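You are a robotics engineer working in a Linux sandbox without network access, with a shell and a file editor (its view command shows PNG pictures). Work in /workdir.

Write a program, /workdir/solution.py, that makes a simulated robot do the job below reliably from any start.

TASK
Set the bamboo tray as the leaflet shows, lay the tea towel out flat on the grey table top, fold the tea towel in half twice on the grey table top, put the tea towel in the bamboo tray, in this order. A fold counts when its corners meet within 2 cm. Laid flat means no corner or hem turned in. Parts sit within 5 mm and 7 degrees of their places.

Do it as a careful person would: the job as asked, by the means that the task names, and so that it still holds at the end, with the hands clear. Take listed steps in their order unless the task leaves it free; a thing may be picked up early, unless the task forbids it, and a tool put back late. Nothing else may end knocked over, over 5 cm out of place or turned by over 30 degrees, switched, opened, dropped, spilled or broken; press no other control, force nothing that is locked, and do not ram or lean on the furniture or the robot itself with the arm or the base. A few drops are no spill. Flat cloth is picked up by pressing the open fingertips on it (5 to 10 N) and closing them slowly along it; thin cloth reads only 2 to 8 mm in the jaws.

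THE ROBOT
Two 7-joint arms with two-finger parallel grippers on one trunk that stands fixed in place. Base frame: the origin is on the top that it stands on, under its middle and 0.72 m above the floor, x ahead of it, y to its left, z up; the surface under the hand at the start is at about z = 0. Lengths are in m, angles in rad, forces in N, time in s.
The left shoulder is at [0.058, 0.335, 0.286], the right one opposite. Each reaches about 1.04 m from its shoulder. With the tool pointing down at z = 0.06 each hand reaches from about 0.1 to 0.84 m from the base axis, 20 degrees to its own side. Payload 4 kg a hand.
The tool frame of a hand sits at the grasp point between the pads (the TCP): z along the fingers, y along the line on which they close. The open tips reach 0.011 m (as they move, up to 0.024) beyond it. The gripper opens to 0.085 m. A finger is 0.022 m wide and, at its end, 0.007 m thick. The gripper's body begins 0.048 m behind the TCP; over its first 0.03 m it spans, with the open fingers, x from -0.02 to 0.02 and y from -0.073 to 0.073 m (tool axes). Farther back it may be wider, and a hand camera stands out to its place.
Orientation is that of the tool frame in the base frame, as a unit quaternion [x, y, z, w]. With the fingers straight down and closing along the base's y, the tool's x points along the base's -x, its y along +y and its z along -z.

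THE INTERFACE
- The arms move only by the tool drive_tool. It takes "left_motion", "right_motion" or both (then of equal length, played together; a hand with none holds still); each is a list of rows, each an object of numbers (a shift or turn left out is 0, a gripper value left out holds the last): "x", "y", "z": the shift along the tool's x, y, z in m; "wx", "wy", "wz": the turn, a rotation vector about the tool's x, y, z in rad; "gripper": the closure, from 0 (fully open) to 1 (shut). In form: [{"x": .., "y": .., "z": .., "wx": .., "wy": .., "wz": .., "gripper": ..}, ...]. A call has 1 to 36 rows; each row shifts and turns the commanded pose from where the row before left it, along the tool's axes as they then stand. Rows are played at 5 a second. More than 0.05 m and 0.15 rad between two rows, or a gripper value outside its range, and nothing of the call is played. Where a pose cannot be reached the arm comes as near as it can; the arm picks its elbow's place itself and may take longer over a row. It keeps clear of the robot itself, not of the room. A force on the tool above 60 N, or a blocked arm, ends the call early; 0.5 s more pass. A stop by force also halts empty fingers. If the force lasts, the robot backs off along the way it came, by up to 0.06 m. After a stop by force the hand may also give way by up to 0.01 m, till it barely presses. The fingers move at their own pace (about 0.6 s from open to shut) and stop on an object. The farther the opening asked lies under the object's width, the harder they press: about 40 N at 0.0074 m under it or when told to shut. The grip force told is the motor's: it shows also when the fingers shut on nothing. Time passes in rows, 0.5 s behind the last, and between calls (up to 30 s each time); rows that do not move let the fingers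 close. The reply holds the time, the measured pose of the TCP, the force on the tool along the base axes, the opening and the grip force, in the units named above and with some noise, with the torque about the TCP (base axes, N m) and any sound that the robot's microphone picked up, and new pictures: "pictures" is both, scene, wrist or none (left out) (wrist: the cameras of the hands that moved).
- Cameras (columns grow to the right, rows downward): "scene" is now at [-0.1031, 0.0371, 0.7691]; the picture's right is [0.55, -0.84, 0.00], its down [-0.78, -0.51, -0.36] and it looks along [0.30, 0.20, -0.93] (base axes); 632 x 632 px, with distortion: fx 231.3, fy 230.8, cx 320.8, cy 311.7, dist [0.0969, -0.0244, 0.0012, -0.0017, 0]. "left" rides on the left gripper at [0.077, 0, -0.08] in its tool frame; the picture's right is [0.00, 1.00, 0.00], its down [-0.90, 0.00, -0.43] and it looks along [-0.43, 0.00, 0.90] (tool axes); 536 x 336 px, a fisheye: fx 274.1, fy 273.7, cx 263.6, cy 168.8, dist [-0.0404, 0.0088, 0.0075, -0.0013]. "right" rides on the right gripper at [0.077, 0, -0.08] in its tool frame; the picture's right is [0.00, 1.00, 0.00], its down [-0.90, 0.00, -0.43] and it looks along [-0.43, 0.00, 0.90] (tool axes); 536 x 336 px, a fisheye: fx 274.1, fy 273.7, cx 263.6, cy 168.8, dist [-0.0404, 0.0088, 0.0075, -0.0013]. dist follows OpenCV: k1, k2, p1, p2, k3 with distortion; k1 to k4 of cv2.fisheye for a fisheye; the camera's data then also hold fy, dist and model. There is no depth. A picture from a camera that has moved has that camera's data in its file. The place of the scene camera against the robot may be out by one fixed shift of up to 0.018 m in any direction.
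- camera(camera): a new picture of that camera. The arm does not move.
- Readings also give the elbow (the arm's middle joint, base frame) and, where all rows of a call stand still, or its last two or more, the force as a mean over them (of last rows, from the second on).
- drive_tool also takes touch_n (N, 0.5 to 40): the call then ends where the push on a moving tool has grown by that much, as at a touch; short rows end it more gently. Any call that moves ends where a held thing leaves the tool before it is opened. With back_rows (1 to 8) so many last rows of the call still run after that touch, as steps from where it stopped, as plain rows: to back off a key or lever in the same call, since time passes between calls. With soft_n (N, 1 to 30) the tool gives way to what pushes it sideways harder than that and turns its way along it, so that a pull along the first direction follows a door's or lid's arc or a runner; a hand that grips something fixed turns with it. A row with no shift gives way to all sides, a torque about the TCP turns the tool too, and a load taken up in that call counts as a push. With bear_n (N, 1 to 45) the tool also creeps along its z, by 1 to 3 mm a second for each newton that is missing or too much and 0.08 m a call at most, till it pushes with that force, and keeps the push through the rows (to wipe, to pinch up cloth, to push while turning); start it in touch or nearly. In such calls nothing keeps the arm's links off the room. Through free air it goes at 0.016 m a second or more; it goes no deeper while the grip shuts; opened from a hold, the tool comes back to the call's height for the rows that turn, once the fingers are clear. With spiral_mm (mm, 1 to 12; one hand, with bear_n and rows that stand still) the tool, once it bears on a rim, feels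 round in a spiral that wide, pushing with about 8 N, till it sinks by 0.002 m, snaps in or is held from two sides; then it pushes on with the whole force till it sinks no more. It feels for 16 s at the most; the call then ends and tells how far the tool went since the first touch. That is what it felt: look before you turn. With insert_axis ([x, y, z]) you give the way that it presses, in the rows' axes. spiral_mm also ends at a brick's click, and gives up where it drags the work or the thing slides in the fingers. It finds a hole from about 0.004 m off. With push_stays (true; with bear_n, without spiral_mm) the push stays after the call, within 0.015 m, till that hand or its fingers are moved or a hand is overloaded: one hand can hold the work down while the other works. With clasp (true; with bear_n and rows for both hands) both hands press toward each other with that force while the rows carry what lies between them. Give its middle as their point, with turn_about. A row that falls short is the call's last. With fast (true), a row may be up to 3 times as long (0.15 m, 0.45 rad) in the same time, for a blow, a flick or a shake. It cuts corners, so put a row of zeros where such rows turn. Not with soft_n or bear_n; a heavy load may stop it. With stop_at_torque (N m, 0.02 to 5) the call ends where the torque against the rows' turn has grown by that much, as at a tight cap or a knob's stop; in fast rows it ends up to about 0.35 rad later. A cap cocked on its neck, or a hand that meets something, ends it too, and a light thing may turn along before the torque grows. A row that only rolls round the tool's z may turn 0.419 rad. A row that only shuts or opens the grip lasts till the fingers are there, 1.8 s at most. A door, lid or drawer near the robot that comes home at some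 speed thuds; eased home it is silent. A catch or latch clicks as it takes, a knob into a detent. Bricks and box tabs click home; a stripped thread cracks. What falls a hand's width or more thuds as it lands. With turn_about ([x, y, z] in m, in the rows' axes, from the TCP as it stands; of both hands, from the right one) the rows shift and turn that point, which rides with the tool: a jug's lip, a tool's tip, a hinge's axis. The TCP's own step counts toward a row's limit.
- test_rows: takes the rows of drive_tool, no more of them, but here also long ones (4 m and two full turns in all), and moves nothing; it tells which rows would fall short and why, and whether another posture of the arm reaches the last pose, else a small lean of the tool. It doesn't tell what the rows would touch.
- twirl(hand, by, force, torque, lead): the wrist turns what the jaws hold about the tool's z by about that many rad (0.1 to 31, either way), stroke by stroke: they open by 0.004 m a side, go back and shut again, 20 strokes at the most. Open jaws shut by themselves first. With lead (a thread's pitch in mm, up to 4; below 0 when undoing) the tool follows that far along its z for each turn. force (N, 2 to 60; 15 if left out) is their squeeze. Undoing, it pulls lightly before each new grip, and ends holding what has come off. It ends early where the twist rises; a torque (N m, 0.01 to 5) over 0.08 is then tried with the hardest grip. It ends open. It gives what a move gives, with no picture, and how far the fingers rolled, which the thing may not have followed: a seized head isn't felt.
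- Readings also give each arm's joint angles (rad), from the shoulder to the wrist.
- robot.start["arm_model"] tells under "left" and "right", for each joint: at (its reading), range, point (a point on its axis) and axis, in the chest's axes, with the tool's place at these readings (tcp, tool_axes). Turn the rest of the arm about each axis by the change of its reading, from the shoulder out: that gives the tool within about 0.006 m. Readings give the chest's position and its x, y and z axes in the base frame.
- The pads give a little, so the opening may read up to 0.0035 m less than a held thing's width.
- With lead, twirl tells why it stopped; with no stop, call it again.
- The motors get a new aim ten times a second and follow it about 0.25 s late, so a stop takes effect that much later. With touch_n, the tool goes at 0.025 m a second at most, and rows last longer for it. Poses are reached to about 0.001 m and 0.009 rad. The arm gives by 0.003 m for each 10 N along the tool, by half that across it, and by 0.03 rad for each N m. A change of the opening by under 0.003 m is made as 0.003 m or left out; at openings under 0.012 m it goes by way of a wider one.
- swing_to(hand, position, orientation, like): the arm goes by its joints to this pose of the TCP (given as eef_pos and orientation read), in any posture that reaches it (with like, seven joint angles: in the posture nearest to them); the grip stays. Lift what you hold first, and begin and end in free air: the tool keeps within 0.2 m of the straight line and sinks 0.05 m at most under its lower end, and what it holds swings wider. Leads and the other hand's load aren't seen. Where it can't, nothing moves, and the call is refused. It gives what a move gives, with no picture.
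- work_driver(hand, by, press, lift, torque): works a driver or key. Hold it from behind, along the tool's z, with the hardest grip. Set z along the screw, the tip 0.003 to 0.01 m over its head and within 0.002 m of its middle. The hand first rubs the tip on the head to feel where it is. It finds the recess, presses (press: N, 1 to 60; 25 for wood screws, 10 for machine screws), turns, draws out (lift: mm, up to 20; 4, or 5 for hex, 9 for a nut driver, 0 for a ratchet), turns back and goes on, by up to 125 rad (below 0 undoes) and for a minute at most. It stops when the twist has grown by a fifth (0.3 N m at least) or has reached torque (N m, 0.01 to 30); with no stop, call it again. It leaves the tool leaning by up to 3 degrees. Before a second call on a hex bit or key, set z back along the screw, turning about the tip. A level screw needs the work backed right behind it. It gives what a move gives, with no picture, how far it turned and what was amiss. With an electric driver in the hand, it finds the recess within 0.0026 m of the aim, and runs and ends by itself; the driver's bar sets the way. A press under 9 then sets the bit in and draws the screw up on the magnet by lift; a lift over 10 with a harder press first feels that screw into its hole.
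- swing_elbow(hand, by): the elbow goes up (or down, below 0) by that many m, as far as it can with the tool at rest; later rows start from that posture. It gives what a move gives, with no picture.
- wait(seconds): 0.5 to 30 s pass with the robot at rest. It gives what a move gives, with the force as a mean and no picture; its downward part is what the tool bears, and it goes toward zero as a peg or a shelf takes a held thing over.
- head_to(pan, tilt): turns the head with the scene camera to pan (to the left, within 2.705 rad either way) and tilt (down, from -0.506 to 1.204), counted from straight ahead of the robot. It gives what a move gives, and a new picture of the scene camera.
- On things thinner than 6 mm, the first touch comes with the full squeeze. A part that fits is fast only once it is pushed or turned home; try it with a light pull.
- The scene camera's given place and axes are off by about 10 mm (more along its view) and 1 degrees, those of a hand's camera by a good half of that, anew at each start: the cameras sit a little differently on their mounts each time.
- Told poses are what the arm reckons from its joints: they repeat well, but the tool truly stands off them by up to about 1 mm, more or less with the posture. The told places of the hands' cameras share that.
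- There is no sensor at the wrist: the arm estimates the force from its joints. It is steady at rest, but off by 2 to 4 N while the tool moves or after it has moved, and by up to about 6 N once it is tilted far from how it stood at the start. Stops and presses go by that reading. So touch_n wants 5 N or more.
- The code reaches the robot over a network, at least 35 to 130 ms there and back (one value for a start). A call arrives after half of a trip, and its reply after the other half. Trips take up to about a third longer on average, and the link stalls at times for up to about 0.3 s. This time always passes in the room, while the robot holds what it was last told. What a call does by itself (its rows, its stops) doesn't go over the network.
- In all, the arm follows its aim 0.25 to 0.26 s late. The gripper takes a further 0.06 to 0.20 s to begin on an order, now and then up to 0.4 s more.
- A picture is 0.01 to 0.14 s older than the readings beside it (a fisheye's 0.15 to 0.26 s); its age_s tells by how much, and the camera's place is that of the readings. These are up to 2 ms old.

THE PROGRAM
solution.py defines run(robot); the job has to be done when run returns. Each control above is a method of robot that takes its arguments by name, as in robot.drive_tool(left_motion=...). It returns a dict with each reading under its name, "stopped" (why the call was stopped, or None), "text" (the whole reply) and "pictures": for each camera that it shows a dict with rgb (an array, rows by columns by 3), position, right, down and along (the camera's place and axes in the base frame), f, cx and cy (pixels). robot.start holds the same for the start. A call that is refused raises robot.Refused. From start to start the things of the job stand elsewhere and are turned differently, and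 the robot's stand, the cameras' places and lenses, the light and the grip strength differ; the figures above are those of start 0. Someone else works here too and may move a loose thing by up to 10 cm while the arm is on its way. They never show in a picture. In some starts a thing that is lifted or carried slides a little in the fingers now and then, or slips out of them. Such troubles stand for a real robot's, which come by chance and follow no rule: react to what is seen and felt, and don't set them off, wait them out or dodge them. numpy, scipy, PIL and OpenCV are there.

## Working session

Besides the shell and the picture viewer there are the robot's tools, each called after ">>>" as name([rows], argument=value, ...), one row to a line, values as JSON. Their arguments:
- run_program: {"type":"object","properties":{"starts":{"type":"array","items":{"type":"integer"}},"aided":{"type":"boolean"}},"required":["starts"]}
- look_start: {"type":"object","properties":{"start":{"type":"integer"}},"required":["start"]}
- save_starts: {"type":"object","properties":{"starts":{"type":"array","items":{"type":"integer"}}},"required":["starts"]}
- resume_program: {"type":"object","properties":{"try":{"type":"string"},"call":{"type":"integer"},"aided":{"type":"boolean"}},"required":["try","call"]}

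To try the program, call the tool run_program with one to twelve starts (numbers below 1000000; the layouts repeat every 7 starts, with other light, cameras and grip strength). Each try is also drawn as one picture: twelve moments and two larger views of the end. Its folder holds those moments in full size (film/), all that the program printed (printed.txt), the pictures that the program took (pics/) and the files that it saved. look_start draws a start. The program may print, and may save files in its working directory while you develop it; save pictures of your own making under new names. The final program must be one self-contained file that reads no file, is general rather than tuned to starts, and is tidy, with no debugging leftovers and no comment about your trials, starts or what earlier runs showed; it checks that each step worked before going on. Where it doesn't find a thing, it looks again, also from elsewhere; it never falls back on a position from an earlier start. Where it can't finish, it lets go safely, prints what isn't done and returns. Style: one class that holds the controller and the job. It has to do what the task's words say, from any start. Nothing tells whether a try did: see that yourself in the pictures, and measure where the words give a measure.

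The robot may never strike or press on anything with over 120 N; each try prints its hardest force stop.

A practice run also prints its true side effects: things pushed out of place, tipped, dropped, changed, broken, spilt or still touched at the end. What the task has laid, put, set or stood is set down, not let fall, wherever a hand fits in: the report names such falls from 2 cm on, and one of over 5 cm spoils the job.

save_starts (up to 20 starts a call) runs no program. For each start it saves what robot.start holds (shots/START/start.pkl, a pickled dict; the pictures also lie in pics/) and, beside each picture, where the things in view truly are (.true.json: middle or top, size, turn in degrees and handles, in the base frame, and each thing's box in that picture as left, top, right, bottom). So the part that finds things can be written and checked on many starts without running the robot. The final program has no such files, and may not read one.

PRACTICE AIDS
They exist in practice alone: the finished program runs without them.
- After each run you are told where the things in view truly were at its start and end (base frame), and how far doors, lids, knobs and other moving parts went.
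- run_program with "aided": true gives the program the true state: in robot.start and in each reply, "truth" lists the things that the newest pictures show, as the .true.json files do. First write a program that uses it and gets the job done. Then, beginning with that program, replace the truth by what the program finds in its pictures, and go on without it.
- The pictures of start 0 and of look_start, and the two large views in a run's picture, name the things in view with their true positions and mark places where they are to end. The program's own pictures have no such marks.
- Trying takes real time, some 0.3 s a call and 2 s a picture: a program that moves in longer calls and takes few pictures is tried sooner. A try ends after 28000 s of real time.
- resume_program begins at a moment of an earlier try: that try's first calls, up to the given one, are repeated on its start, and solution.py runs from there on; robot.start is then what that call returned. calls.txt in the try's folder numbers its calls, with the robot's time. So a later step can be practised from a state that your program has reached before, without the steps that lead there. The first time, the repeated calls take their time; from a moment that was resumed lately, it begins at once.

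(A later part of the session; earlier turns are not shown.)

View /workdir/v/a.png

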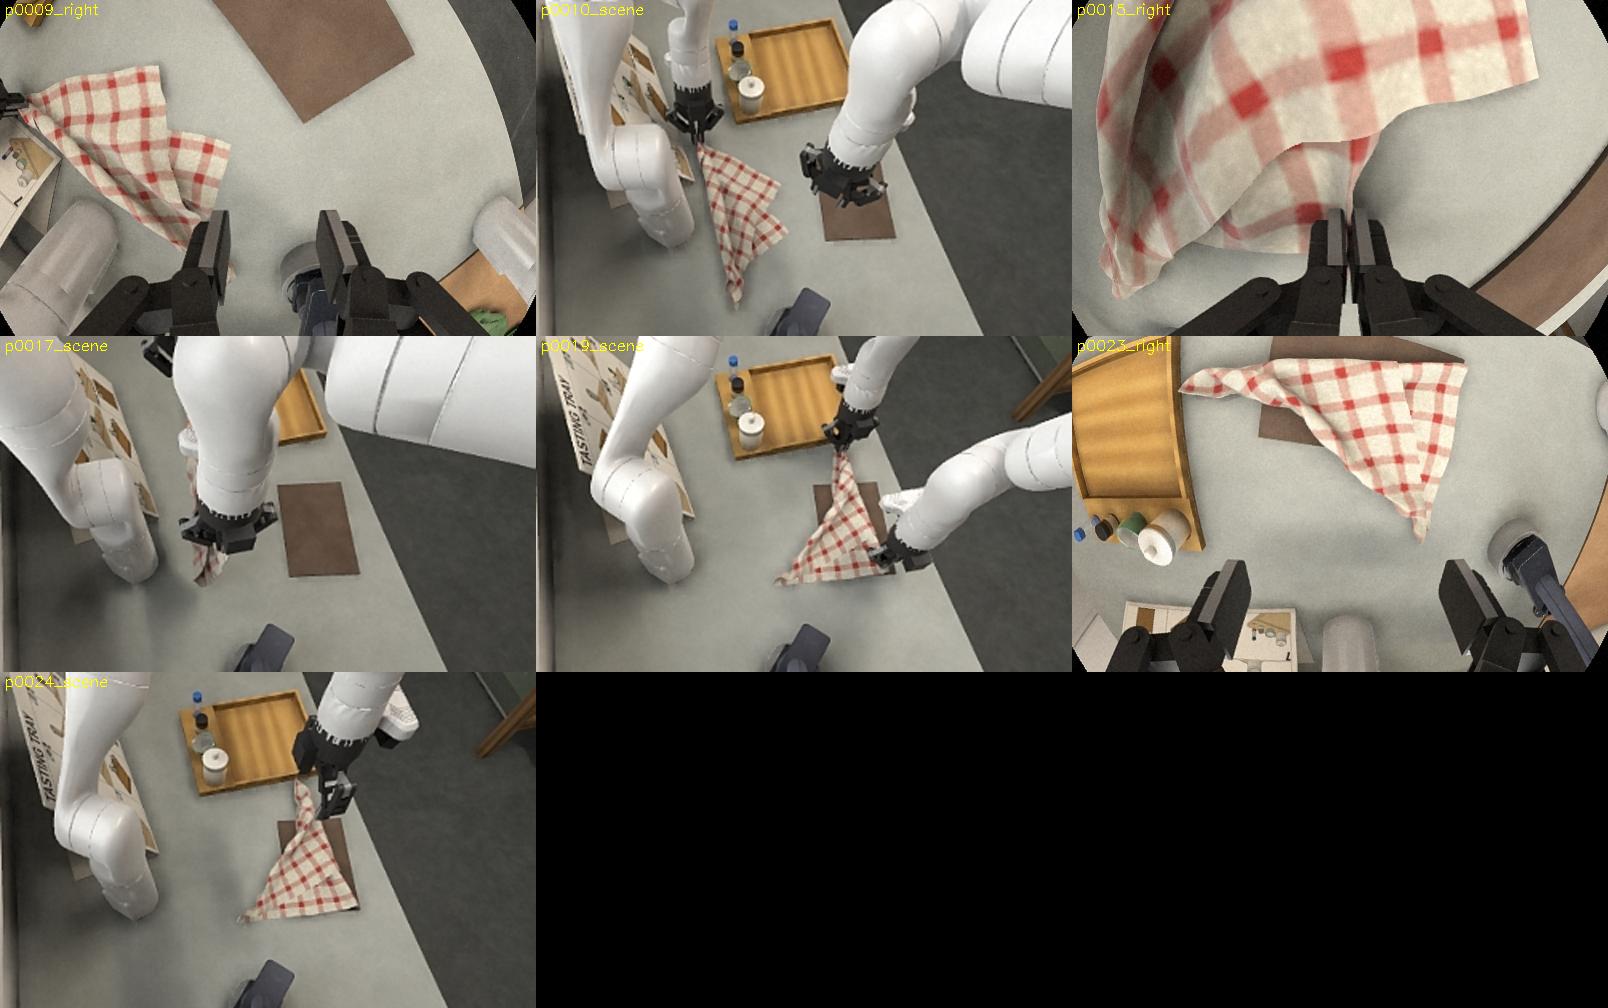

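```bash
cd /workdir && ls . src dev runs && cat src/00_head.py src/05_init.py src/10_motion.py && cat mk.sh
```

```text
.:
__pycache__
dev
mk.sh
pics
runs
shots
solution.py
src
start0
v

dev:
base.py
cal0.py
e1.py
e2.py
e3.py
geo.py
harness.py
job.py
mont.py
show.sh

runs:
002_start1
003_start0
004_start0
005_start3
005_start5
006_start0
006_start1
006_start2
006_start3
006_start4
006_start5
006_start6
007_start12
007_start2
007_start4
007_start6
008_start4
008_start5
009_start5
010_start5
011_start5
012_start5

src:
00_head.py
05_init.py
10_motion.py
"""Sets a tea tasting tray as its leaflet shows, then spreads, folds and stows the tea towel.

A pose is [x, y, z, yaw, lean_x, lean_y] in the base frame: the fingers point down, the hand's
camera stands out toward yaw, and the fingertips are tipped along the lean vector (rad).
"""
import cv2
import numpy as np
from scipy import ndimage
from scipy.optimize import least_squares
from scipy.spatial.transform import Rotation

UP = np.array([0.0, 0.0, 1.0])
HANDS = ("left", "right")


class TeaTrayJob:
    WRIST = 0.31

    def __init__(self, robot):
        self.robot = robot
        self.state = robot.start
        self.arms = robot.start["arm_model"]

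    # ------------------------------------------------------------------ geometry

    @staticmethod
    def wrap(angle):
        return (angle + np.pi) % (2 * np.pi) - np.pi

    @staticmethod
    def heading(angle):
        return np.stack([np.cos(angle), np.sin(angle)], -1)

    @staticmethod
    def bearing(vector):
        return np.arctan2(vector[..., 1], vector[..., 0])

    @staticmethod
    def turned(points, angle):
        c, s = np.cos(angle), np.sin(angle)
        return np.asarray(points, float) @ np.array([[c, s], [-s, c]])

    @staticmethod
    def lifted(points, z):
        points = np.asarray(points, float)
        return np.concatenate([points, np.broadcast_to(z, points.shape[:-1])[..., None]], -1)

    @staticmethod
    def pose(xy, z, yaw, lean=(0.0, 0.0)):
        return np.array([xy[0], xy[1], z, yaw, lean[0], lean[1]], float)

    @staticmethod
    def raised(pose, by):
        return pose + [0, 0, by, 0, 0, 0]

    @staticmethod
    def tool_axes(pose):
        c, s = np.cos(pose[3]), np.sin(pose[3])
        upright = np.array([[c, s, 0], [s, -c, 0], [0, 0, -1]])
        return Rotation.from_rotvec([pose[5], -pose[4], 0]).as_matrix() @ upright

    @staticmethod
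    def tip_reach(width):
        """How far the fingertips stand out beyond the TCP at this opening."""
        return 0.024 - 0.013 * (width / 0.085) ** 2.6

    # ------------------------------------------------------------------ arms

    def here(self, hand):
        axes = Rotation.from_quat(self.state[hand + "_orientation"]).as_matrix()
        lean = axes[:2, 2] / np.sinc(np.arccos(np.clip(-axes[2, 2], -1, 1)) / np.pi)
        upright = Rotation.from_rotvec([-lean[1], lean[0], 0]).as_matrix() @ axes
        return np.r_[self.state[hand + "_eef_pos"], self.bearing(upright[:, 0]), lean]

    def width(self, hand):
        return self.state[hand + "_width"]

    def foot(self, hand):
        """Where the arm stands on the table."""
        return np.add(self.arms[hand]["point"][0], self.state["chest position"])[:2]

    def outward(self, hand, pose):
        """The bearing of the wrist from the arm's foot."""
        return self.bearing(pose[:2] - self.WRIST * self.tool_axes(pose)[:2, 2] - self.foot(hand))

    def forward_kinematics(self, hand, joints):
        arm = self.arms[hand]
        turn, shift = np.eye(3), np.array(self.state["chest position"], float)
        points, axes = [], []
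        for point, axis, rest, angle in zip(arm["point"], arm["axis"], arm["at"], joints):
            points.append(turn @ point + shift)
            axes.append(turn @ axis)
            turn = turn @ cv2.Rodrigues(np.multiply(axis, angle - rest))[0]
            shift = points[-1] - turn @ point
        return turn @ arm["tcp"] + shift, turn @ np.transpose(arm["tool_axes"]), np.array(points), np.array(axes)

    def posture(self, hand, pose):
        """Joint angles that reach the pose with the elbow up, or None."""
        sense, out = self.arms[hand]["axis"][0][2], self.outward(hand, pose)
        joints = np.array([sense * out, 0.6, 0, 1.5, 0, 1.0, sense * self.wrap(pose[3] - out)])
        low, high = np.transpose(self.arms[hand]["range"])
        wanted = self.tool_axes(pose)
        for _ in range(30):
            tcp, tool, points, axes = self.forward_kinematics(hand, joints)
            error = np.r_[pose[:3] - tcp, 0.3 * Rotation.from_matrix(wanted @ tool.T).as_rotvec()]
            if np.linalg.norm(error) < 1e-3:
                return joints
            jacobian = np.vstack([np.cross(axes, tcp - points).T, 0.3 * axes.T])
            jacobian[:, 2] = 0
            joints += jacobian.T @ np.linalg.solve(jacobian @ jacobian.T + 1e-3 * np.eye(6), error)
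            joints = np.clip(joints, low + 0.06, high - 0.06)
        return None

    def reachable(self, hand, pose):
        """The pose, leaned as little as the arm needs to reach it."""
        away = self.heading(self.bearing(pose[:2] - self.foot(hand)))
        if np.linalg.norm(pose[:2] - self.foot(hand)) < 0.35:
            away = -away
        for lean in np.arange(0, 0.8, 0.06):
            leaned = pose + np.r_[0, 0, 0, 0, lean * away]
            if self.posture(hand, leaned) is not None:
                return leaned
        return pose

    def unwound(self, hand, poses):
        """The present pose and the given ones, with yaws that keep the last joint off its stops."""
        path = [self.here(hand)]
        out = self.outward(hand, path[0])
        joint = self.arms[hand]["axis"][0][2] * self.state[hand + "_joint angles"][6]
        twist = joint + self.wrap(path[0][3] - out - joint)
        for pose in poses:
            new_out = self.outward(hand, pose)
            new_twist = self.wrap(pose[3] - new_out)
            path.append(np.r_[pose[:3], path[-1][3] + new_twist - twist + self.wrap(new_out - out), pose[4:]])
            out, twist = new_out, new_twist

    def drive(self, rows, **options):
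        """Plays rows for one hand or both; False if the robot stopped early."""
        for first in range(0, len(next(iter(rows.values()))), 36):
            motion = {hand + "_motion": part[first:first + 36] for hand, part in rows.items()}
            self.state = self.robot.drive_tool(**motion, **options)
            if self.state["stopped"]:
                return False
        return True

    def follow(self, ways, step=0.04, opening=None, **options):
        """Takes each hand in ways through its poses, in step with the other, by at most step a row."""
        paths = {hand: self.unwound(hand, poses) for hand, poses in ways.items()}
        legs = np.diff(list(paths.values()), axis=1)
        needed = np.maximum(np.linalg.norm(legs[..., :3], axis=-1) / step,
                            np.linalg.norm(legs[..., 3:], axis=-1) / min(0.13, 4 * step))
        counts = np.maximum(1, np.ceil(needed.max(0))).astype(int)
        rows = {}
        for hand, path in paths.items():
            poses = [path[0]]
            for start, end, count in zip(path, path[1:], counts):
                poses.extend(np.linspace(start, end, count + 1)[1:])
            rows[hand] = []
            for start, end in zip(poses, poses[1:]):
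                axes = self.tool_axes(start)
                turn = Rotation.from_matrix(axes.T @ self.tool_axes(end)).as_rotvec()
                values = np.r_[axes.T @ (end - start)[:3], turn].tolist()
                rows[hand].append(dict(zip(("x", "y", "z", "wx", "wy", "wz"), values)))
            if opening is not None:
                rows[hand][0]["gripper"] = self.closure(opening)
        return self.drive(rows, **options)

    def move(self, hand, *poses, **options):
        return self.follow({hand: poses}, **options)

    def miss(self, hand, pose):
        return np.linalg.norm(self.here(hand)[:3] - pose[:3])

    def swing(self, hand, pose):
        """Goes to a pose in free air by the joints, which also brings the elbow up."""
        joints = self.posture(hand, pose)
        if joints is None:
            return False
        try:
            self.state = self.robot.swing_to(
                hand=hand, position=pose[:3].tolist(), like=joints.tolist(),
                orientation=Rotation.from_matrix(self.tool_axes(pose)).as_quat().tolist())
        except self.robot.Refused:
            return False
        return self.miss(hand, pose) < 0.01

    @staticmethod
    def closure(opening):
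        return float(np.clip(1 - opening / 0.085, 0, 1))

    def set_opening(self, hands, opening, rows=1):
        """Opens or shuts the fingers, the more slowly the more rows it is spread over."""
        motion = {hand: [{"gripper": self.closure(width)}
                         for width in np.linspace(self.width(hand), opening, rows + 1)[1:]] for hand in hands}
        self.drive(motion)

#!/bin/bash
# mk.sh [experiment.py]: builds solution.py from src (with the dev harness if an experiment is given)
cd /workdir
cat src/[0-8]*.py > dev/job.py
if [ -n "$1" ]; then cat dev/job.py dev/harness.py "$1" > solution.py; else cat dev/job.py src/9*.py > solution.py; fi
python3 -m py_compile solution.py && date
```

```bash
cd /workdir && cat dev/harness.py && cat dev/e3.py && cat dev/e2.py && cat dev/show.sh dev/geo.py dev/cal0.py
```

```text
import pickle, time
U=np.array([1,1])/2**.5; V=np.array([-1,1])/2**.5
def uv(p): p=np.asarray(p,float); return np.stack([p[...,:2]@U,p[...,:2]@V],-1)
def uvz(p): p=np.asarray(p,float); return np.concatenate([uv(p),p[...,2:3]],-1)
def xy(u,v): return u*U+v*V
def Y(a): return np.radians(a+45)
def P(u,v,z,yaw,lean=0,toward=0): return TeaTrayJob.pose(xy(u,v),z,Y(yaw),np.radians(lean)*TeaTrayJob.heading(Y(toward)))
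def r3(a,n=3): return np.round(np.asarray(a,float),n).tolist()
LOG=open('log.txt','w')
def log(*a): print(*a,file=LOG,flush=True)
class Spy:
    """logs calls and saves pictures with their truth"""
    def __init__(s,robot):
        s._r=robot; s.Refused=robot.Refused; s.n=0; s.truth={t['name']:t for t in robot.start.get('truth',[])}; s.last=robot.start
        s.start=dict(robot.start); s.start.setdefault('arm_model',ARM); s.job=None; s.t0=time.time()
        pickle.dump(s.start,open('start.pkl','wb'))
    def __getattr__(s,name):
        f=getattr(s._r,name)
        def g(**k):
            s.n+=1
            try: r=f(**k)
            except s.Refused as e: log(s.n,name,'REFUSED',e); raise
            if r.get('pictures'):
                s.truth={t['name']:t for t in r.get('truth',[])}
                for c,pic in r['pictures'].items():
                    pickle.dump(dict(pic=pic,cam=c,truth=r.get('truth'),state={k:v for k,v in s.last.items() if k not in('pictures','truth','arm_model','text')},mount=getattr(s.job,'mount',None)),open(f'p{s.n:04d}_{c}.pkl','wb'))
                t=s.truth.get('tea towel')
                log(s.n,name,k.get('camera'),*(['towel',r3(uvz(t['own_corners'])),t['lies_open'],t['top_z']] if t and s.towel else []))
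            if 'left_eef_pos' in r and name!='test_rows':
                s.last=r
                hs=[h for h in HANDS if h+'_motion' in k or k.get('hand')==h]
                if name!='camera':
                  log(s.n,name,'t%.0f/%.0f'%(r['time_s'],time.time()-s.t0),{a:b for a,b in k.items() if 'motion' not in a and a not in('position','orientation','like','hand')} or '',
                    *[f"{h[0]}{r3(uvz(r[h+'_eef_pos']),4)} w{r[h+'_width']} F{r[h+'_wrist_force']} q{r3(r[h+'_joint angles'],1)}" for h in hs],(r['stopped'] or '')[:150],
                    *[l[:140] for l in r['text'].split('\n') if ('sound' in l or 'short' in l or 'heard' in l or 'spiral' in l)])
            return r
        return g
    towel=False
ARM={'left': {'at': [-0.3831, 0.41539, 0.44942, 1.47061, -0.18186, 1.29748, -2.29197], 'range': [[-3.05433, 3.05433], [-2.19911, 2.19911], [-3.05433, 3.05433], [0.03491, 2.53073], [-3.05433, 3.05433], [-2.04204, 2.04204], [-3.05433, 3.05433]], 'point': [[0.06, 0.33, -0.1283], [0.058, 0.335, 0.0], [0.1343, 0.3726, 0.1925], [0.2176, 0.4, 0.3839], [0.3547, 0.5462, 0.3265], [0.4223, 0.6226, 0.2979], [0.4222, 0.6226, 0.1304]], 'axis': [[0.0, 0.0, -1.0], [-0.3738, 0.9275, 0.0], [0.3743, 0.1508, 0.915], [-0.7054, 0.6868, 0.1753], [0.6364, 0.7226, -0.2701], [-0.7502, 0.6612, 0.0013], [-0.0011, 0.0007, -1.0]], 'slides': [False, False, False, False, False, False, False], 'tcp': [0.4221, 0.6227, -0.0116], 'tool_axes': [[-1.0, 0.0012, 0.0011], [0.0012, 1.0, 0.0007], [-0.0011, 0.0007, -1.0]]}, 'right': {'at': [0.89989, 0.48293, 0.01361, 1.36886, -0.00628, 1.2877, 2.25531], 'range': [[-3.05433, 3.05433], [-2.19911, 2.19911], [-3.05433, 3.05433], [0.03491, 2.53073], [-3.05433, 3.05433], [-2.04204, 2.04204], [-3.05433, 3.05433]], 'point': [[0.06, -0.33, -0.1283], [0.0642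, -0.3333, 0.0], [0.1299, -0.2608, 0.1864], [0.1857, -0.1803, 0.3726], [0.3075, -0.0211, 0.3148], [0.3717, 0.0578, 0.2855], [0.3718, 0.0582, 0.118]], 'axis': [[0.0, 0.0, 1.0], [-0.7832, 0.6217, 0.0], [-0.2887, -0.3637, -0.8857], [-0.7757, 0.6311, -0.0063], [-0.6078, -0.7442, 0.2772], [-0.7746, 0.6325, -0.0003], [-0.0017, -0.0016, 1.0]], 'slides': [False, False, False, False, False, False, False], 'tcp': [0.3721, 0.0584, -0.024], 'tool_axes': [[-1.0, 0.0002, -0.0017], [0.0002, 1.0, 0.0016], [0.0017, 0.0016, -1.0]]}}
def tw(r,cam='scene'):
    r.towel=True; r.camera(camera=cam); t=r.truth.get('tea towel')
    return None if t is None else np.array(t['own_corners'])
def look(j,h):
    j.robot.towel=True; j.state=j.robot.wait(seconds=0.5); j.robot.camera(camera=h)
def pinch(j,ps,op=0.04,force=7):
    j.follow({h:[np.r_[p[:2],0.07,p[3:]],np.r_[p[:2],0.034,p[3:]]] for h,p in ps.items()},opening=op)
    for h,p in ps.items():
        j.move(h,np.r_[p[:2],0.01,p[3:]],step=0.004,touch_n=5)
        j.drive({h:[dict(gripper=float(g)) for g in np.linspace(j.closure(op),1,6)[1:]]+[{}]},bear_n=force)
def cp(j,h,c,i,k,m,along=0.02,inw=0.015,flip=False):
    """pinch pose at corner i, hem toward k, other hem toward m"""
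    a=c[k,:2]-c[i,:2]; a/=np.linalg.norm(a); b=np.array([-a[1],a[0]]); b*=np.sign(b@(c[m,:2]-c[i,:2]))
    yaw=j.bearing(a if a@U>0 else -a)
    return j.reachable(h,j.pose(c[i,:2]+along*a+inw*b,0.025,yaw))
def run(robot):
    r=Spy(robot); j=r.job=TeaTrayJob(r); L='left'; R='right'
    pinch(j,{R:P(0.143,-0.157,0,10)})
    j.follow({L:[P(0.46,-0.1,0.1,0),P(0.47,-0.15,0.26,0)],R:[P(0.143,-0.16,0.1,10),P(0.1,-0.15,0.26,0)]})
    j.follow({L:[P(0.47,-0.11,0.18,0),P(0.47,0.02,0.06,0),P(0.47,0.1,0.035,0,15,160)],R:[P(0.1,-0.11,0.18,0),P(0.1,0.02,0.06,-15),P(0.1,0.09,0.035,-30)]})
    j.set_opening([R],0.04)
    j.move(R,P(0.11,0.08,0.1,-45),P(0.2,-0.1,0.2,-45))
    look(j,R); c=tw(r)
    pinch(j,{R:cp(j,R,c,1,2,0)})
    look(j,R)
    j.follow({L:[P(0.47,0.08,0.12,0,10,180),P(0.47,0.03,0.28,0)],R:[P(0.21,-0.02,0.12,20),P(0.17,0.03,0.28,0)]})
    tw(r)
    j.follow({L:[P(0.47,-0.0,0.22,0),P(0.47,-0.14,0.08,0),P(0.47,-0.25,0.038,0)],R:[P(0.17,-0.0,0.22,0),P(0.17,-0.14,0.08,0),P(0.17,-0.25,0.038,0)]},step=0.03)
    tw(r)
    j.set_opening([L,R],0.04)
    j.follow({L:[P(0.47,-0.26,0.1,0),P(0.6,-0.25,0.25,0)],R:[P(0.17,-0.26,0.1,0),P(0.3,-0.15,0.25,-90)]},opening=0.085)
    look(j,R); tw(r)
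def run(robot):
    r=Spy(robot); j=r.job=TeaTrayJob(r); T=dict(r.truth); L='left'
    def look():
        r.camera(camera=L); j.state=r.wait(seconds=0.6); r.camera(camera=L)
    j.swing('right',P(0.02,-0.44,0.3,-45))
    j.swing(L,P(0.62,-0.1,0.27,-35)); look()
    for a in [(0.63,-0.06,0.12,-125),(0.63,-0.08,0.22,-170),(0.63,-0.06,0.22,100),(0.63,-0.05,0.11,60),(0.62,-0.04,0.11,0),(0.6,-0.04,0.16,0,25,0)]:
        j.move(L,P(*a)); look()
    c0=np.array([0.56,0.338])
    W=[c0+xy(u,0.115) for u in (-0.0925,-0.0145,0.053,0.1055)]
    for n,w,H,dia,depth,yaw,floor in [('brewing cup',0,.062,.056,.03,-45,0.03),('steel infuser',0,.052,.058,.009,-45,0.05),('china lid',0,.029,.014,.013,-45,0.09),('tasting bowl',1,.042,.058,.016,45,0.03),('sample jar',2,.052,.032,.022,-45,0.03),('sand timer',3,.072,.022,.028,0,0.03)]:
        r.camera(camera='scene'); T.update(r.truth)
        c=T[n]['centre']; top=T[n]['foot_top_z'][1]; op=min(0.085,dia+0.024)
        z=top-depth+j.tip_reach(dia)
        j.move(L,j.pose(j.here(L)[:2],0.17,j.here(L)[3]),j.pose(c[:2],0.17,Y(yaw)),j.pose(c[:2],top+0.04,Y(yaw)),opening=op)
        j.state=r.wait(seconds=0.5); r.camera(camera=L)
        j.move(L,j.pose(c[:2],z,Y(yaw)),step=0.02)
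        j.set_opening([L],0,3)
        j.move(L,j.pose(c[:2],z+0.03,Y(yaw)),step=0.02); j.state=r.wait(seconds=0.5); r.camera(camera=L)
        foot=z-0.006
        j.move(L,j.pose(c[:2],foot+0.12,Y(yaw)),j.pose(W[w],foot+0.12,Y(0)),j.pose(W[w],foot+floor+(0.04 if n=='steel infuser' else 0),Y(0)),step=0.03)
        j.state=r.wait(seconds=0.5); r.camera(camera=L); log(n,r.truth.get(n),'foot',foot)
        j.move(L,j.pose(W[w],foot,Y(0)),step=0.003,touch_n=6); log('foot z',j.here(L)[2]-foot)
        j.set_opening([L],op,2)
        j.move(L,j.raised(j.here(L),0.05),step=0.025); j.state=r.wait(seconds=0.5); r.camera(camera=L); log(n,r.truth.get(n))
    j.move(L,P(0.62,-0.06,0.2,0)); look()
    j.move(L,P(0.65,0.0,0.2,90)); look()
#!/bin/bash
# show.sh cols scale [dir]: log + montage of the newest run's own pictures
cd /workdir; R=${3:-$(ls -d runs/*|tail -1)}; date; echo $R
grep -v " wait " $R/log.txt | sed 's/drive_tool//; s/stopped in row \([0-9]*\) (\([a-z]*\) hand): the force on the tool.*/touch\1/' | sed "s, q\[[^]]*\],,g" | cut -c1-260
python3 - "$R" $1 $2 <<'PY'
import sys,glob,pickle,cv2,numpy as np
R,cols,sc=sys.argv[1],int(sys.argv[2]),float(sys.argv[3]); ims=[]
for f in sorted(glob.glob(R+'/p0*.pkl')):
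    d=pickle.load(open(f,'rb')); im=d['pic']['rgb'][...,::-1]
    if d['cam']=='scene': im=cv2.resize(im[175:385,190:525],(536,336),interpolation=cv2.INTER_CUBIC)
    im=cv2.resize(im,None,fx=sc,fy=sc,interpolation=cv2.INTER_AREA); cv2.putText(im,f.split('/')[-1][:-4],(4,14),0,0.5,(0,255,255),1); ims.append(im)
while len(ims)%cols: ims.append(ims[0]*0)
cv2.imwrite('v/a.png',np.vstack([np.hstack(ims[i:i+cols]) for i in range(0,len(ims),cols)]))
PY
import numpy as np, cv2, pickle, json
from scipy.spatial.transform import Rotation as Rot
def project(pic,P):
    P=np.asarray(P,float)
    d=P-np.asarray(pic['position'])
    x=d@np.asarray(pic['right']); y=d@np.asarray(pic['down']); z=d@np.asarray(pic['along'])
    k=pic['dist']
    if pic['model']=='fisheye':
        r=np.hypot(x,y)+1e-12; t=np.arctan2(r,z); t2=t*t
        td=t*(1+t2*(k[0]+t2*(k[1]+t2*(k[2]+t2*k[3]))))
        a,b=x/r*td,y/r*td; bad=t>1.25
    else:
        bad=z<0.01; z=np.where(bad,1,z)
        a,b=x/z,y/z; r2=a*a+b*b; bad|=r2>3.5
        g=1+k[0]*r2+k[1]*r2*r2+k[4]*r2**3
        a,b=a*g+2*k[2]*a*b+k[3]*(r2+2*a*a), b*g+k[2]*(r2+2*b*b)+2*k[3]*a*b
    u=pic['f']*a+pic['cx']; v=pic['fy']*b+pic['cy']
    return np.stack([np.where(bad,-99,u),np.where(bad,-99,v)],-1)
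U=np.array([1,1,0])/2**.5; V=np.array([-1,1,0])/2**.5
def uv(p): p=np.asarray(p,float); return np.stack([p[...,:2]@U[:2],p[...,:2]@V[:2]],-1)
def xy(u,v,z=0): return u*U+v*V+np.array([0,0,z])
def top(pic,u0,u1,v0,v1,res,z=0):
    us=np.arange(u0,u1,res); vs=np.arange(v1,v0,-res)
    uu,vv=np.meshgrid(us,vs)
    P=uu[...,None]*U+vv[...,None]*V; P[...,2]=z
    m=project(pic,P).astype(np.float32)
    return cv2.remap(pic['rgb'],m[...,0],m[...,1],cv2.INTER_CUBIC)
def load(f):
    pic=json.load(open(f[:-4]+'.json')); pic['rgb']=cv2.imread(f)[...,::-1].copy(); return pic
def fk(m,q,chest=np.array([0,0,0.2859])):
    R=np.eye(3); t=np.zeros(3); pts=[]; axs=[]
    for p,a,q0,qq in zip(m['point'],m['axis'],m['at'],q):
        p=np.array(p);a=np.array(a)/np.linalg.norm(a)
        pts.append(R@p+t+chest); axs.append(R@a)
        r=Rot.from_rotvec(a*(qq-q0)).as_matrix()
        t=R@(p-r@p)+t; R=R@r
    return R@np.array(m['tcp'])+t+chest, R@np.array(m['tool_axes']).T, np.array(pts), np.array(axs)
import sys; PRI=eval(sys.argv[1])
import sys,glob; sys.path.insert(0,'dev')
from geo import *
from scipy.optimize import least_squares
from scipy.ndimage import gaussian_filter1d, map_coordinates
def corr(pic,c):
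    M=np.column_stack([pic['right'],pic['down'],pic['along']]); q=dict(pic)
    q['position']=pic['position']+M@c[:3]; M=M@Rot.from_rotvec(c[3:6]).as_matrix()
    q['right'],q['down'],q['along']=M.T; q['f']=pic['f']*(1+c[6]); q['fy']=pic['fy']*(1+c[6]); q['cx']=pic['cx']+c[7]*274;q['cy']=pic['cy']+c[8]*274; return q
def back(pic,px,z):
    a=(px[:,0]-pic['cx'])/pic['f']; b=(px[:,1]-pic['cy'])/pic['fy']; td=np.hypot(a,b); k=pic['dist']
    t=np.linspace(0,1.4,1000); t2=t*t; t=np.interp(td,t*(1+t2*(k[0]+t2*(k[1]+t2*(k[2]+t2*k[3])))),t)
    d=np.outer(np.sin(t)*a/td,pic['right'])+np.outer(np.sin(t)*b/td,pic['down'])+np.outer(np.cos(t),pic['along'])
    s=(z-pic['position'][2])/d[:,2]; return pic['position']+d*s[:,None],s
def edges(pic,img,P,N,w):
    t=np.linspace(-w,w,41); Q=P[:,None]+t[None,:,None]*N[:,None]; m=project(pic,Q)
    v=map_coordinates(img,[m[...,1],m[...,0]],order=1,cval=np.nan)
    g=np.gradient(gaussian_filter1d(v,1,axis=1),axis=1); ok=np.isfinite(g).all(1); g=np.nan_to_num(g)
    i=g[:,1:-1].argmax(1)+1; r=np.arange(len(P)); a,b,c=g[r,i-1],g[r,i],g[r,i+1]
    off=np.clip(0.5*(a-c)/(a-2*b+c-1e-9),-1,1); px=project(pic,P+((t[i]+off*(t[1]-t[0]))[:,None])*N)
    ok&=(i>1)&(i<39)&~((px[:,1]>195)&(np.abs(np.abs(px[:,0]-264)-190)<115))
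    return px,ok
for st in (5,4):
    ds=[pickle.load(open(f,'rb')) for f in sorted(glob.glob(f'runs/008_start{st}/p*left.pkl'))[int(sys.argv[3]):14:2]]
    pics=[d['pic'] for d in ds]
    x=np.r_[np.zeros(9),[-0.089,0.12,0.03],[-0.010,0.12,0.021],[0.056,0.12,0.017],[0.107,0.12,0.011],0,0,0]
    c0=np.array([0.56,0.338,0])
    for w in (0.012,0.008,0.004,0.003):
        obs=[]
        for p in pics:
            q=corr(p,x); f=cv2.GaussianBlur(p['rgb'].astype(np.float32),(0,0),0.8); L=f.sum(2); C=-(f[...,0]-f[...,2])/(f.sum(2)+20)
            for k in range(4):
                a=np.linspace(0,2*np.pi,40,endpoint=False); N=np.column_stack([np.cos(a),np.sin(a),0*a]); cu,cv,r=x[9+3*k:12+3*k]
                P=c0+xy(cu,cv,0.018)+r*N; px,ok=edges(q,L,P,N,min(w,r*0.8)); obs.append((p,px[ok],k,0.018))
            for k,(n,h,t,l) in enumerate([(U,.13,V,.16),(-U,.13,V,.16),(V,.16,U,.13),(-V,.16,U,.13)]):
                z=0.0 if (q['position']-c0)@n>h else 0.024
                P=c0+n*h+np.outer(np.linspace(-l+.015,l-.015,25),t)+[0,0,z]; px,ok=edges(q,C,P,np.tile(n,(25,1)),w*1.3); obs.append((p,px[ok],(n,h),z))
        def res(x):
            o=[]
            for p,px,k,z in obs:
                P,s=back(corr(p,x),px,z); P=P-c0-xy(x[21],x[22])
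                if isinstance(k,int): cu,cv,r=x[9+3*k:12+3*k]; o.append((np.linalg.norm(uv(P)-[cu,cv],axis=1)-r)/s*274)
                else: o.append((P@k[0]-k[1]-x[23])/s*274*float(sys.argv[2]))
            return np.r_[np.concatenate(o),x[6:9]*PRI,x[21:23]*30000+x[23]*1e-3]
        x[6:9]=0
        for it in range(4):
            W=1/np.sqrt(1+(res(x)/max(0.5,w*200))**2); W[-5:]=1
            s=least_squares(lambda x:res(x)*W,x,x_scale=0.001,method='lm',max_nfev=100); x=s.x
    print(st,np.round(x[:9]*1000,1),np.round(x[9:]*1000,1).tolist(),np.median(np.abs(s.fun)).round(2))
    for p in pics:
        o=''
        for pp,px,k,z in obs:
            if pp is p and isinstance(k,int) and len(px)>20:
                P,_=back(corr(p,x),px,z); cu,cv,r=x[9+3*k:12+3*k]; d=uv(P-c0-xy(x[21],x[22]))-[cu,cv]
                f=least_squares(lambda c:np.linalg.norm(d-c[:2],axis=1)-c[2],[0,0,r],loss='soft_l1',f_scale=0.0003)
                o+=str(np.round(f.x*1000,1))+'%.2f  '%(np.median(abs(f.fun))*1000)
        if st==4: print('    ',o)
```

```bash
cd /workdir && ./dev/show.sh 3 1 runs/012_start5 | tail -30; ls runs/012_start5 runs/012_start5/film; cat runs/012_start5/calls.txt | tail -50
```

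```text
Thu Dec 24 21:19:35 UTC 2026
runs/012_start5
1  t212/6  r[0.142, -0.1564, 0.0344] w0.0405 F[-0.7, -0.1, 1.2] 
2  t214/11 {'touch_n': 5} r[0.143, -0.157, 0.0242] w0.0405 F[-1.0, -0.3, 2.2] touch5
3  t216/20 {'bear_n': 7} r[0.1433, -0.1568, 0.0261] w0.0033 F[-1.1, -1.6, 7.4] 
4  t218/27  l[0.4692, -0.1495, 0.2603] w0.0024 F[-1.3, -0.9, 0.0] r[0.0988, -0.1498, 0.257] w0.0033 F[0.4, 0.5, -0.6] 
5  t221/35  l[0.4711, 0.0998, 0.0346] w0.0024 F[0.8, 0.2, 0.9] r[0.1006, 0.0916, 0.0355] w0.0033 F[0.8, -0.6, 0.4] 
6  t222/38  r[0.1005, 0.0903, 0.0355] w0.04 F[0.2, -0.3, -0.8] 
7  t225/42  r[0.1993, -0.1003, 0.2007] w0.04 F[-1.3, 0.2, -1.1] 
9 camera right towel [[0.068, 0.092, 0.007], [0.208, -0.054, 0.001], [0.484, 0.101, 0.005], [0.324, -0.065, 0.005]] 0.42 0.035
10 camera scene towel [[0.068, 0.092, 0.007], [0.208, -0.054, 0.001], [0.484, 0.101, 0.005], [0.324, -0.065, 0.005]] 0.42 0.035
11  t229/52  r[0.2174, -0.032, 0.0336] w0.04 F[-0.7, -1.8, -0.5] 
12  t230/55 {'touch_n': 5} r[0.2184, -0.0312, 0.024] w0.04 F[-0.6, -0.5, 1.5] touch4
13  t232/60 {'bear_n': 7} r[0.2191, -0.0305, 0.0253] w0.0024 F[-0.3, -0.6, 7.0] 
15 camera right towel [[0.069, 0.089, 0.003], [0.202, -0.04, 0.003], [0.484, 0.101, 0.005], [0.325, -0.066, 0.005]] 0.41 0.033
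16  t236/69  l[0.4695, 0.0296, 0.2804] w0.0024 F[-0.9, -0.5, -1.1] r[0.1684, 0.03, 0.2767] w0.0024 F[0.2, 0.4, -1.3] 
17 camera scene towel [[0.183, 0.066, 0.019], [0.148, 0.03, 0.255], [0.49, 0.029, 0.255], [0.262, -0.003, 0.182]] 0.17 0.271
18  t240/82  l[0.4704, -0.2487, 0.0379] w0.0024 F[-1.1, 0.3, -1.3] r[0.1703, -0.249, 0.0371] w0.0024 F[-0.9, 2.2, -1.1] 
19 camera scene towel [[0.176, -0.009, 0.005], [0.15, -0.249, 0.015], [0.491, -0.25, 0.013], [0.26, -0.177, 0.007]] 0.38 0.039
20  t242/88  l[0.4703, -0.2498, 0.0368] w0.0405 F[-0.7, 0.4, -0.1] r[0.1703, -0.249, 0.0371] w0.0405 F[-1.0, 2.2, -1.0] 
21  t246/92  l[0.5993, -0.2488, 0.2499] w0.0851 F[-1.3, 0.0, -1.0] r[0.2999, -0.1505, 0.2497] w0.0851 F[0.5, -2.0, -0.2] 
23 camera right towel [[0.174, -0.008, 0.005], [0.151, -0.266, 0.009], [0.495, -0.233, 0.025], [0.26, -0.177, 0.007]] 0.4 0.042
24 camera scene towel [[0.174, -0.008, 0.005], [0.151, -0.266, 0.009], [0.495, -0.233, 0.025], [0.26, -0.177, 0.007]] 0.4 0.042
runs/012_start5:
calls.txt
film
film.png
log.txt
p0009_right.pkl
p0010_scene.pkl
p0015_right.pkl
p0017_scene.pkl
p0019_scene.pkl
p0023_right.pkl
p0024_scene.pkl
pics
printed.txt
solution.py
start.pkl

runs/012_start5/film:
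00_210s.png
01_221s.png
02_221s.png
03_226s.png
04_226s.png
05_236s.png
06_236s.png
07_240s.png
08_240s.png
09_247s.png
10_247s.png
11_247s.png
128 172.6 s drive_tool
129 173.9 s drive_tool
130 174.9 s drive_tool
131 176.0 s wait
132 176.1 s camera
133 177.6 s drive_tool
134 177.7 s camera
135 178.9 s wait
136 179.0 s camera
137 182.2 s drive_tool
138 182.2 s camera
139 183.4 s wait
140 183.5 s camera
141 185.3 s drive_tool
142 187.1 s drive_tool
143 188.8 s drive_tool
144 192.0 s drive_tool
145 193.1 s wait
146 193.2 s camera
147 200.9 s drive_tool
148 201.0 s camera
149 204.7 s drive_tool
150 204.8 s camera
151 208.4 s swing_to
152 209.5 s wait
153 209.6 s camera
154 212.0 s drive_tool
155 213.6 s drive_tool
156 216.2 s drive_tool
157 218.3 s drive_tool
158 221.1 s drive_tool
159 222.1 s drive_tool
160 224.6 s drive_tool
161 225.7 s wait
162 225.8 s camera
163 225.9 s camera
164 228.8 s drive_tool
165 230.3 s drive_tool
166 232.5 s drive_tool
167 233.6 s wait
168 233.6 s camera
169 236.0 s drive_tool
170 236.1 s camera
171 240.2 s drive_tool
172 240.3 s camera
173 242.2 s drive_tool
174 245.8 s drive_tool
175 246.9 s wait
176 247.0 s camera
177 247.1 s camera
```

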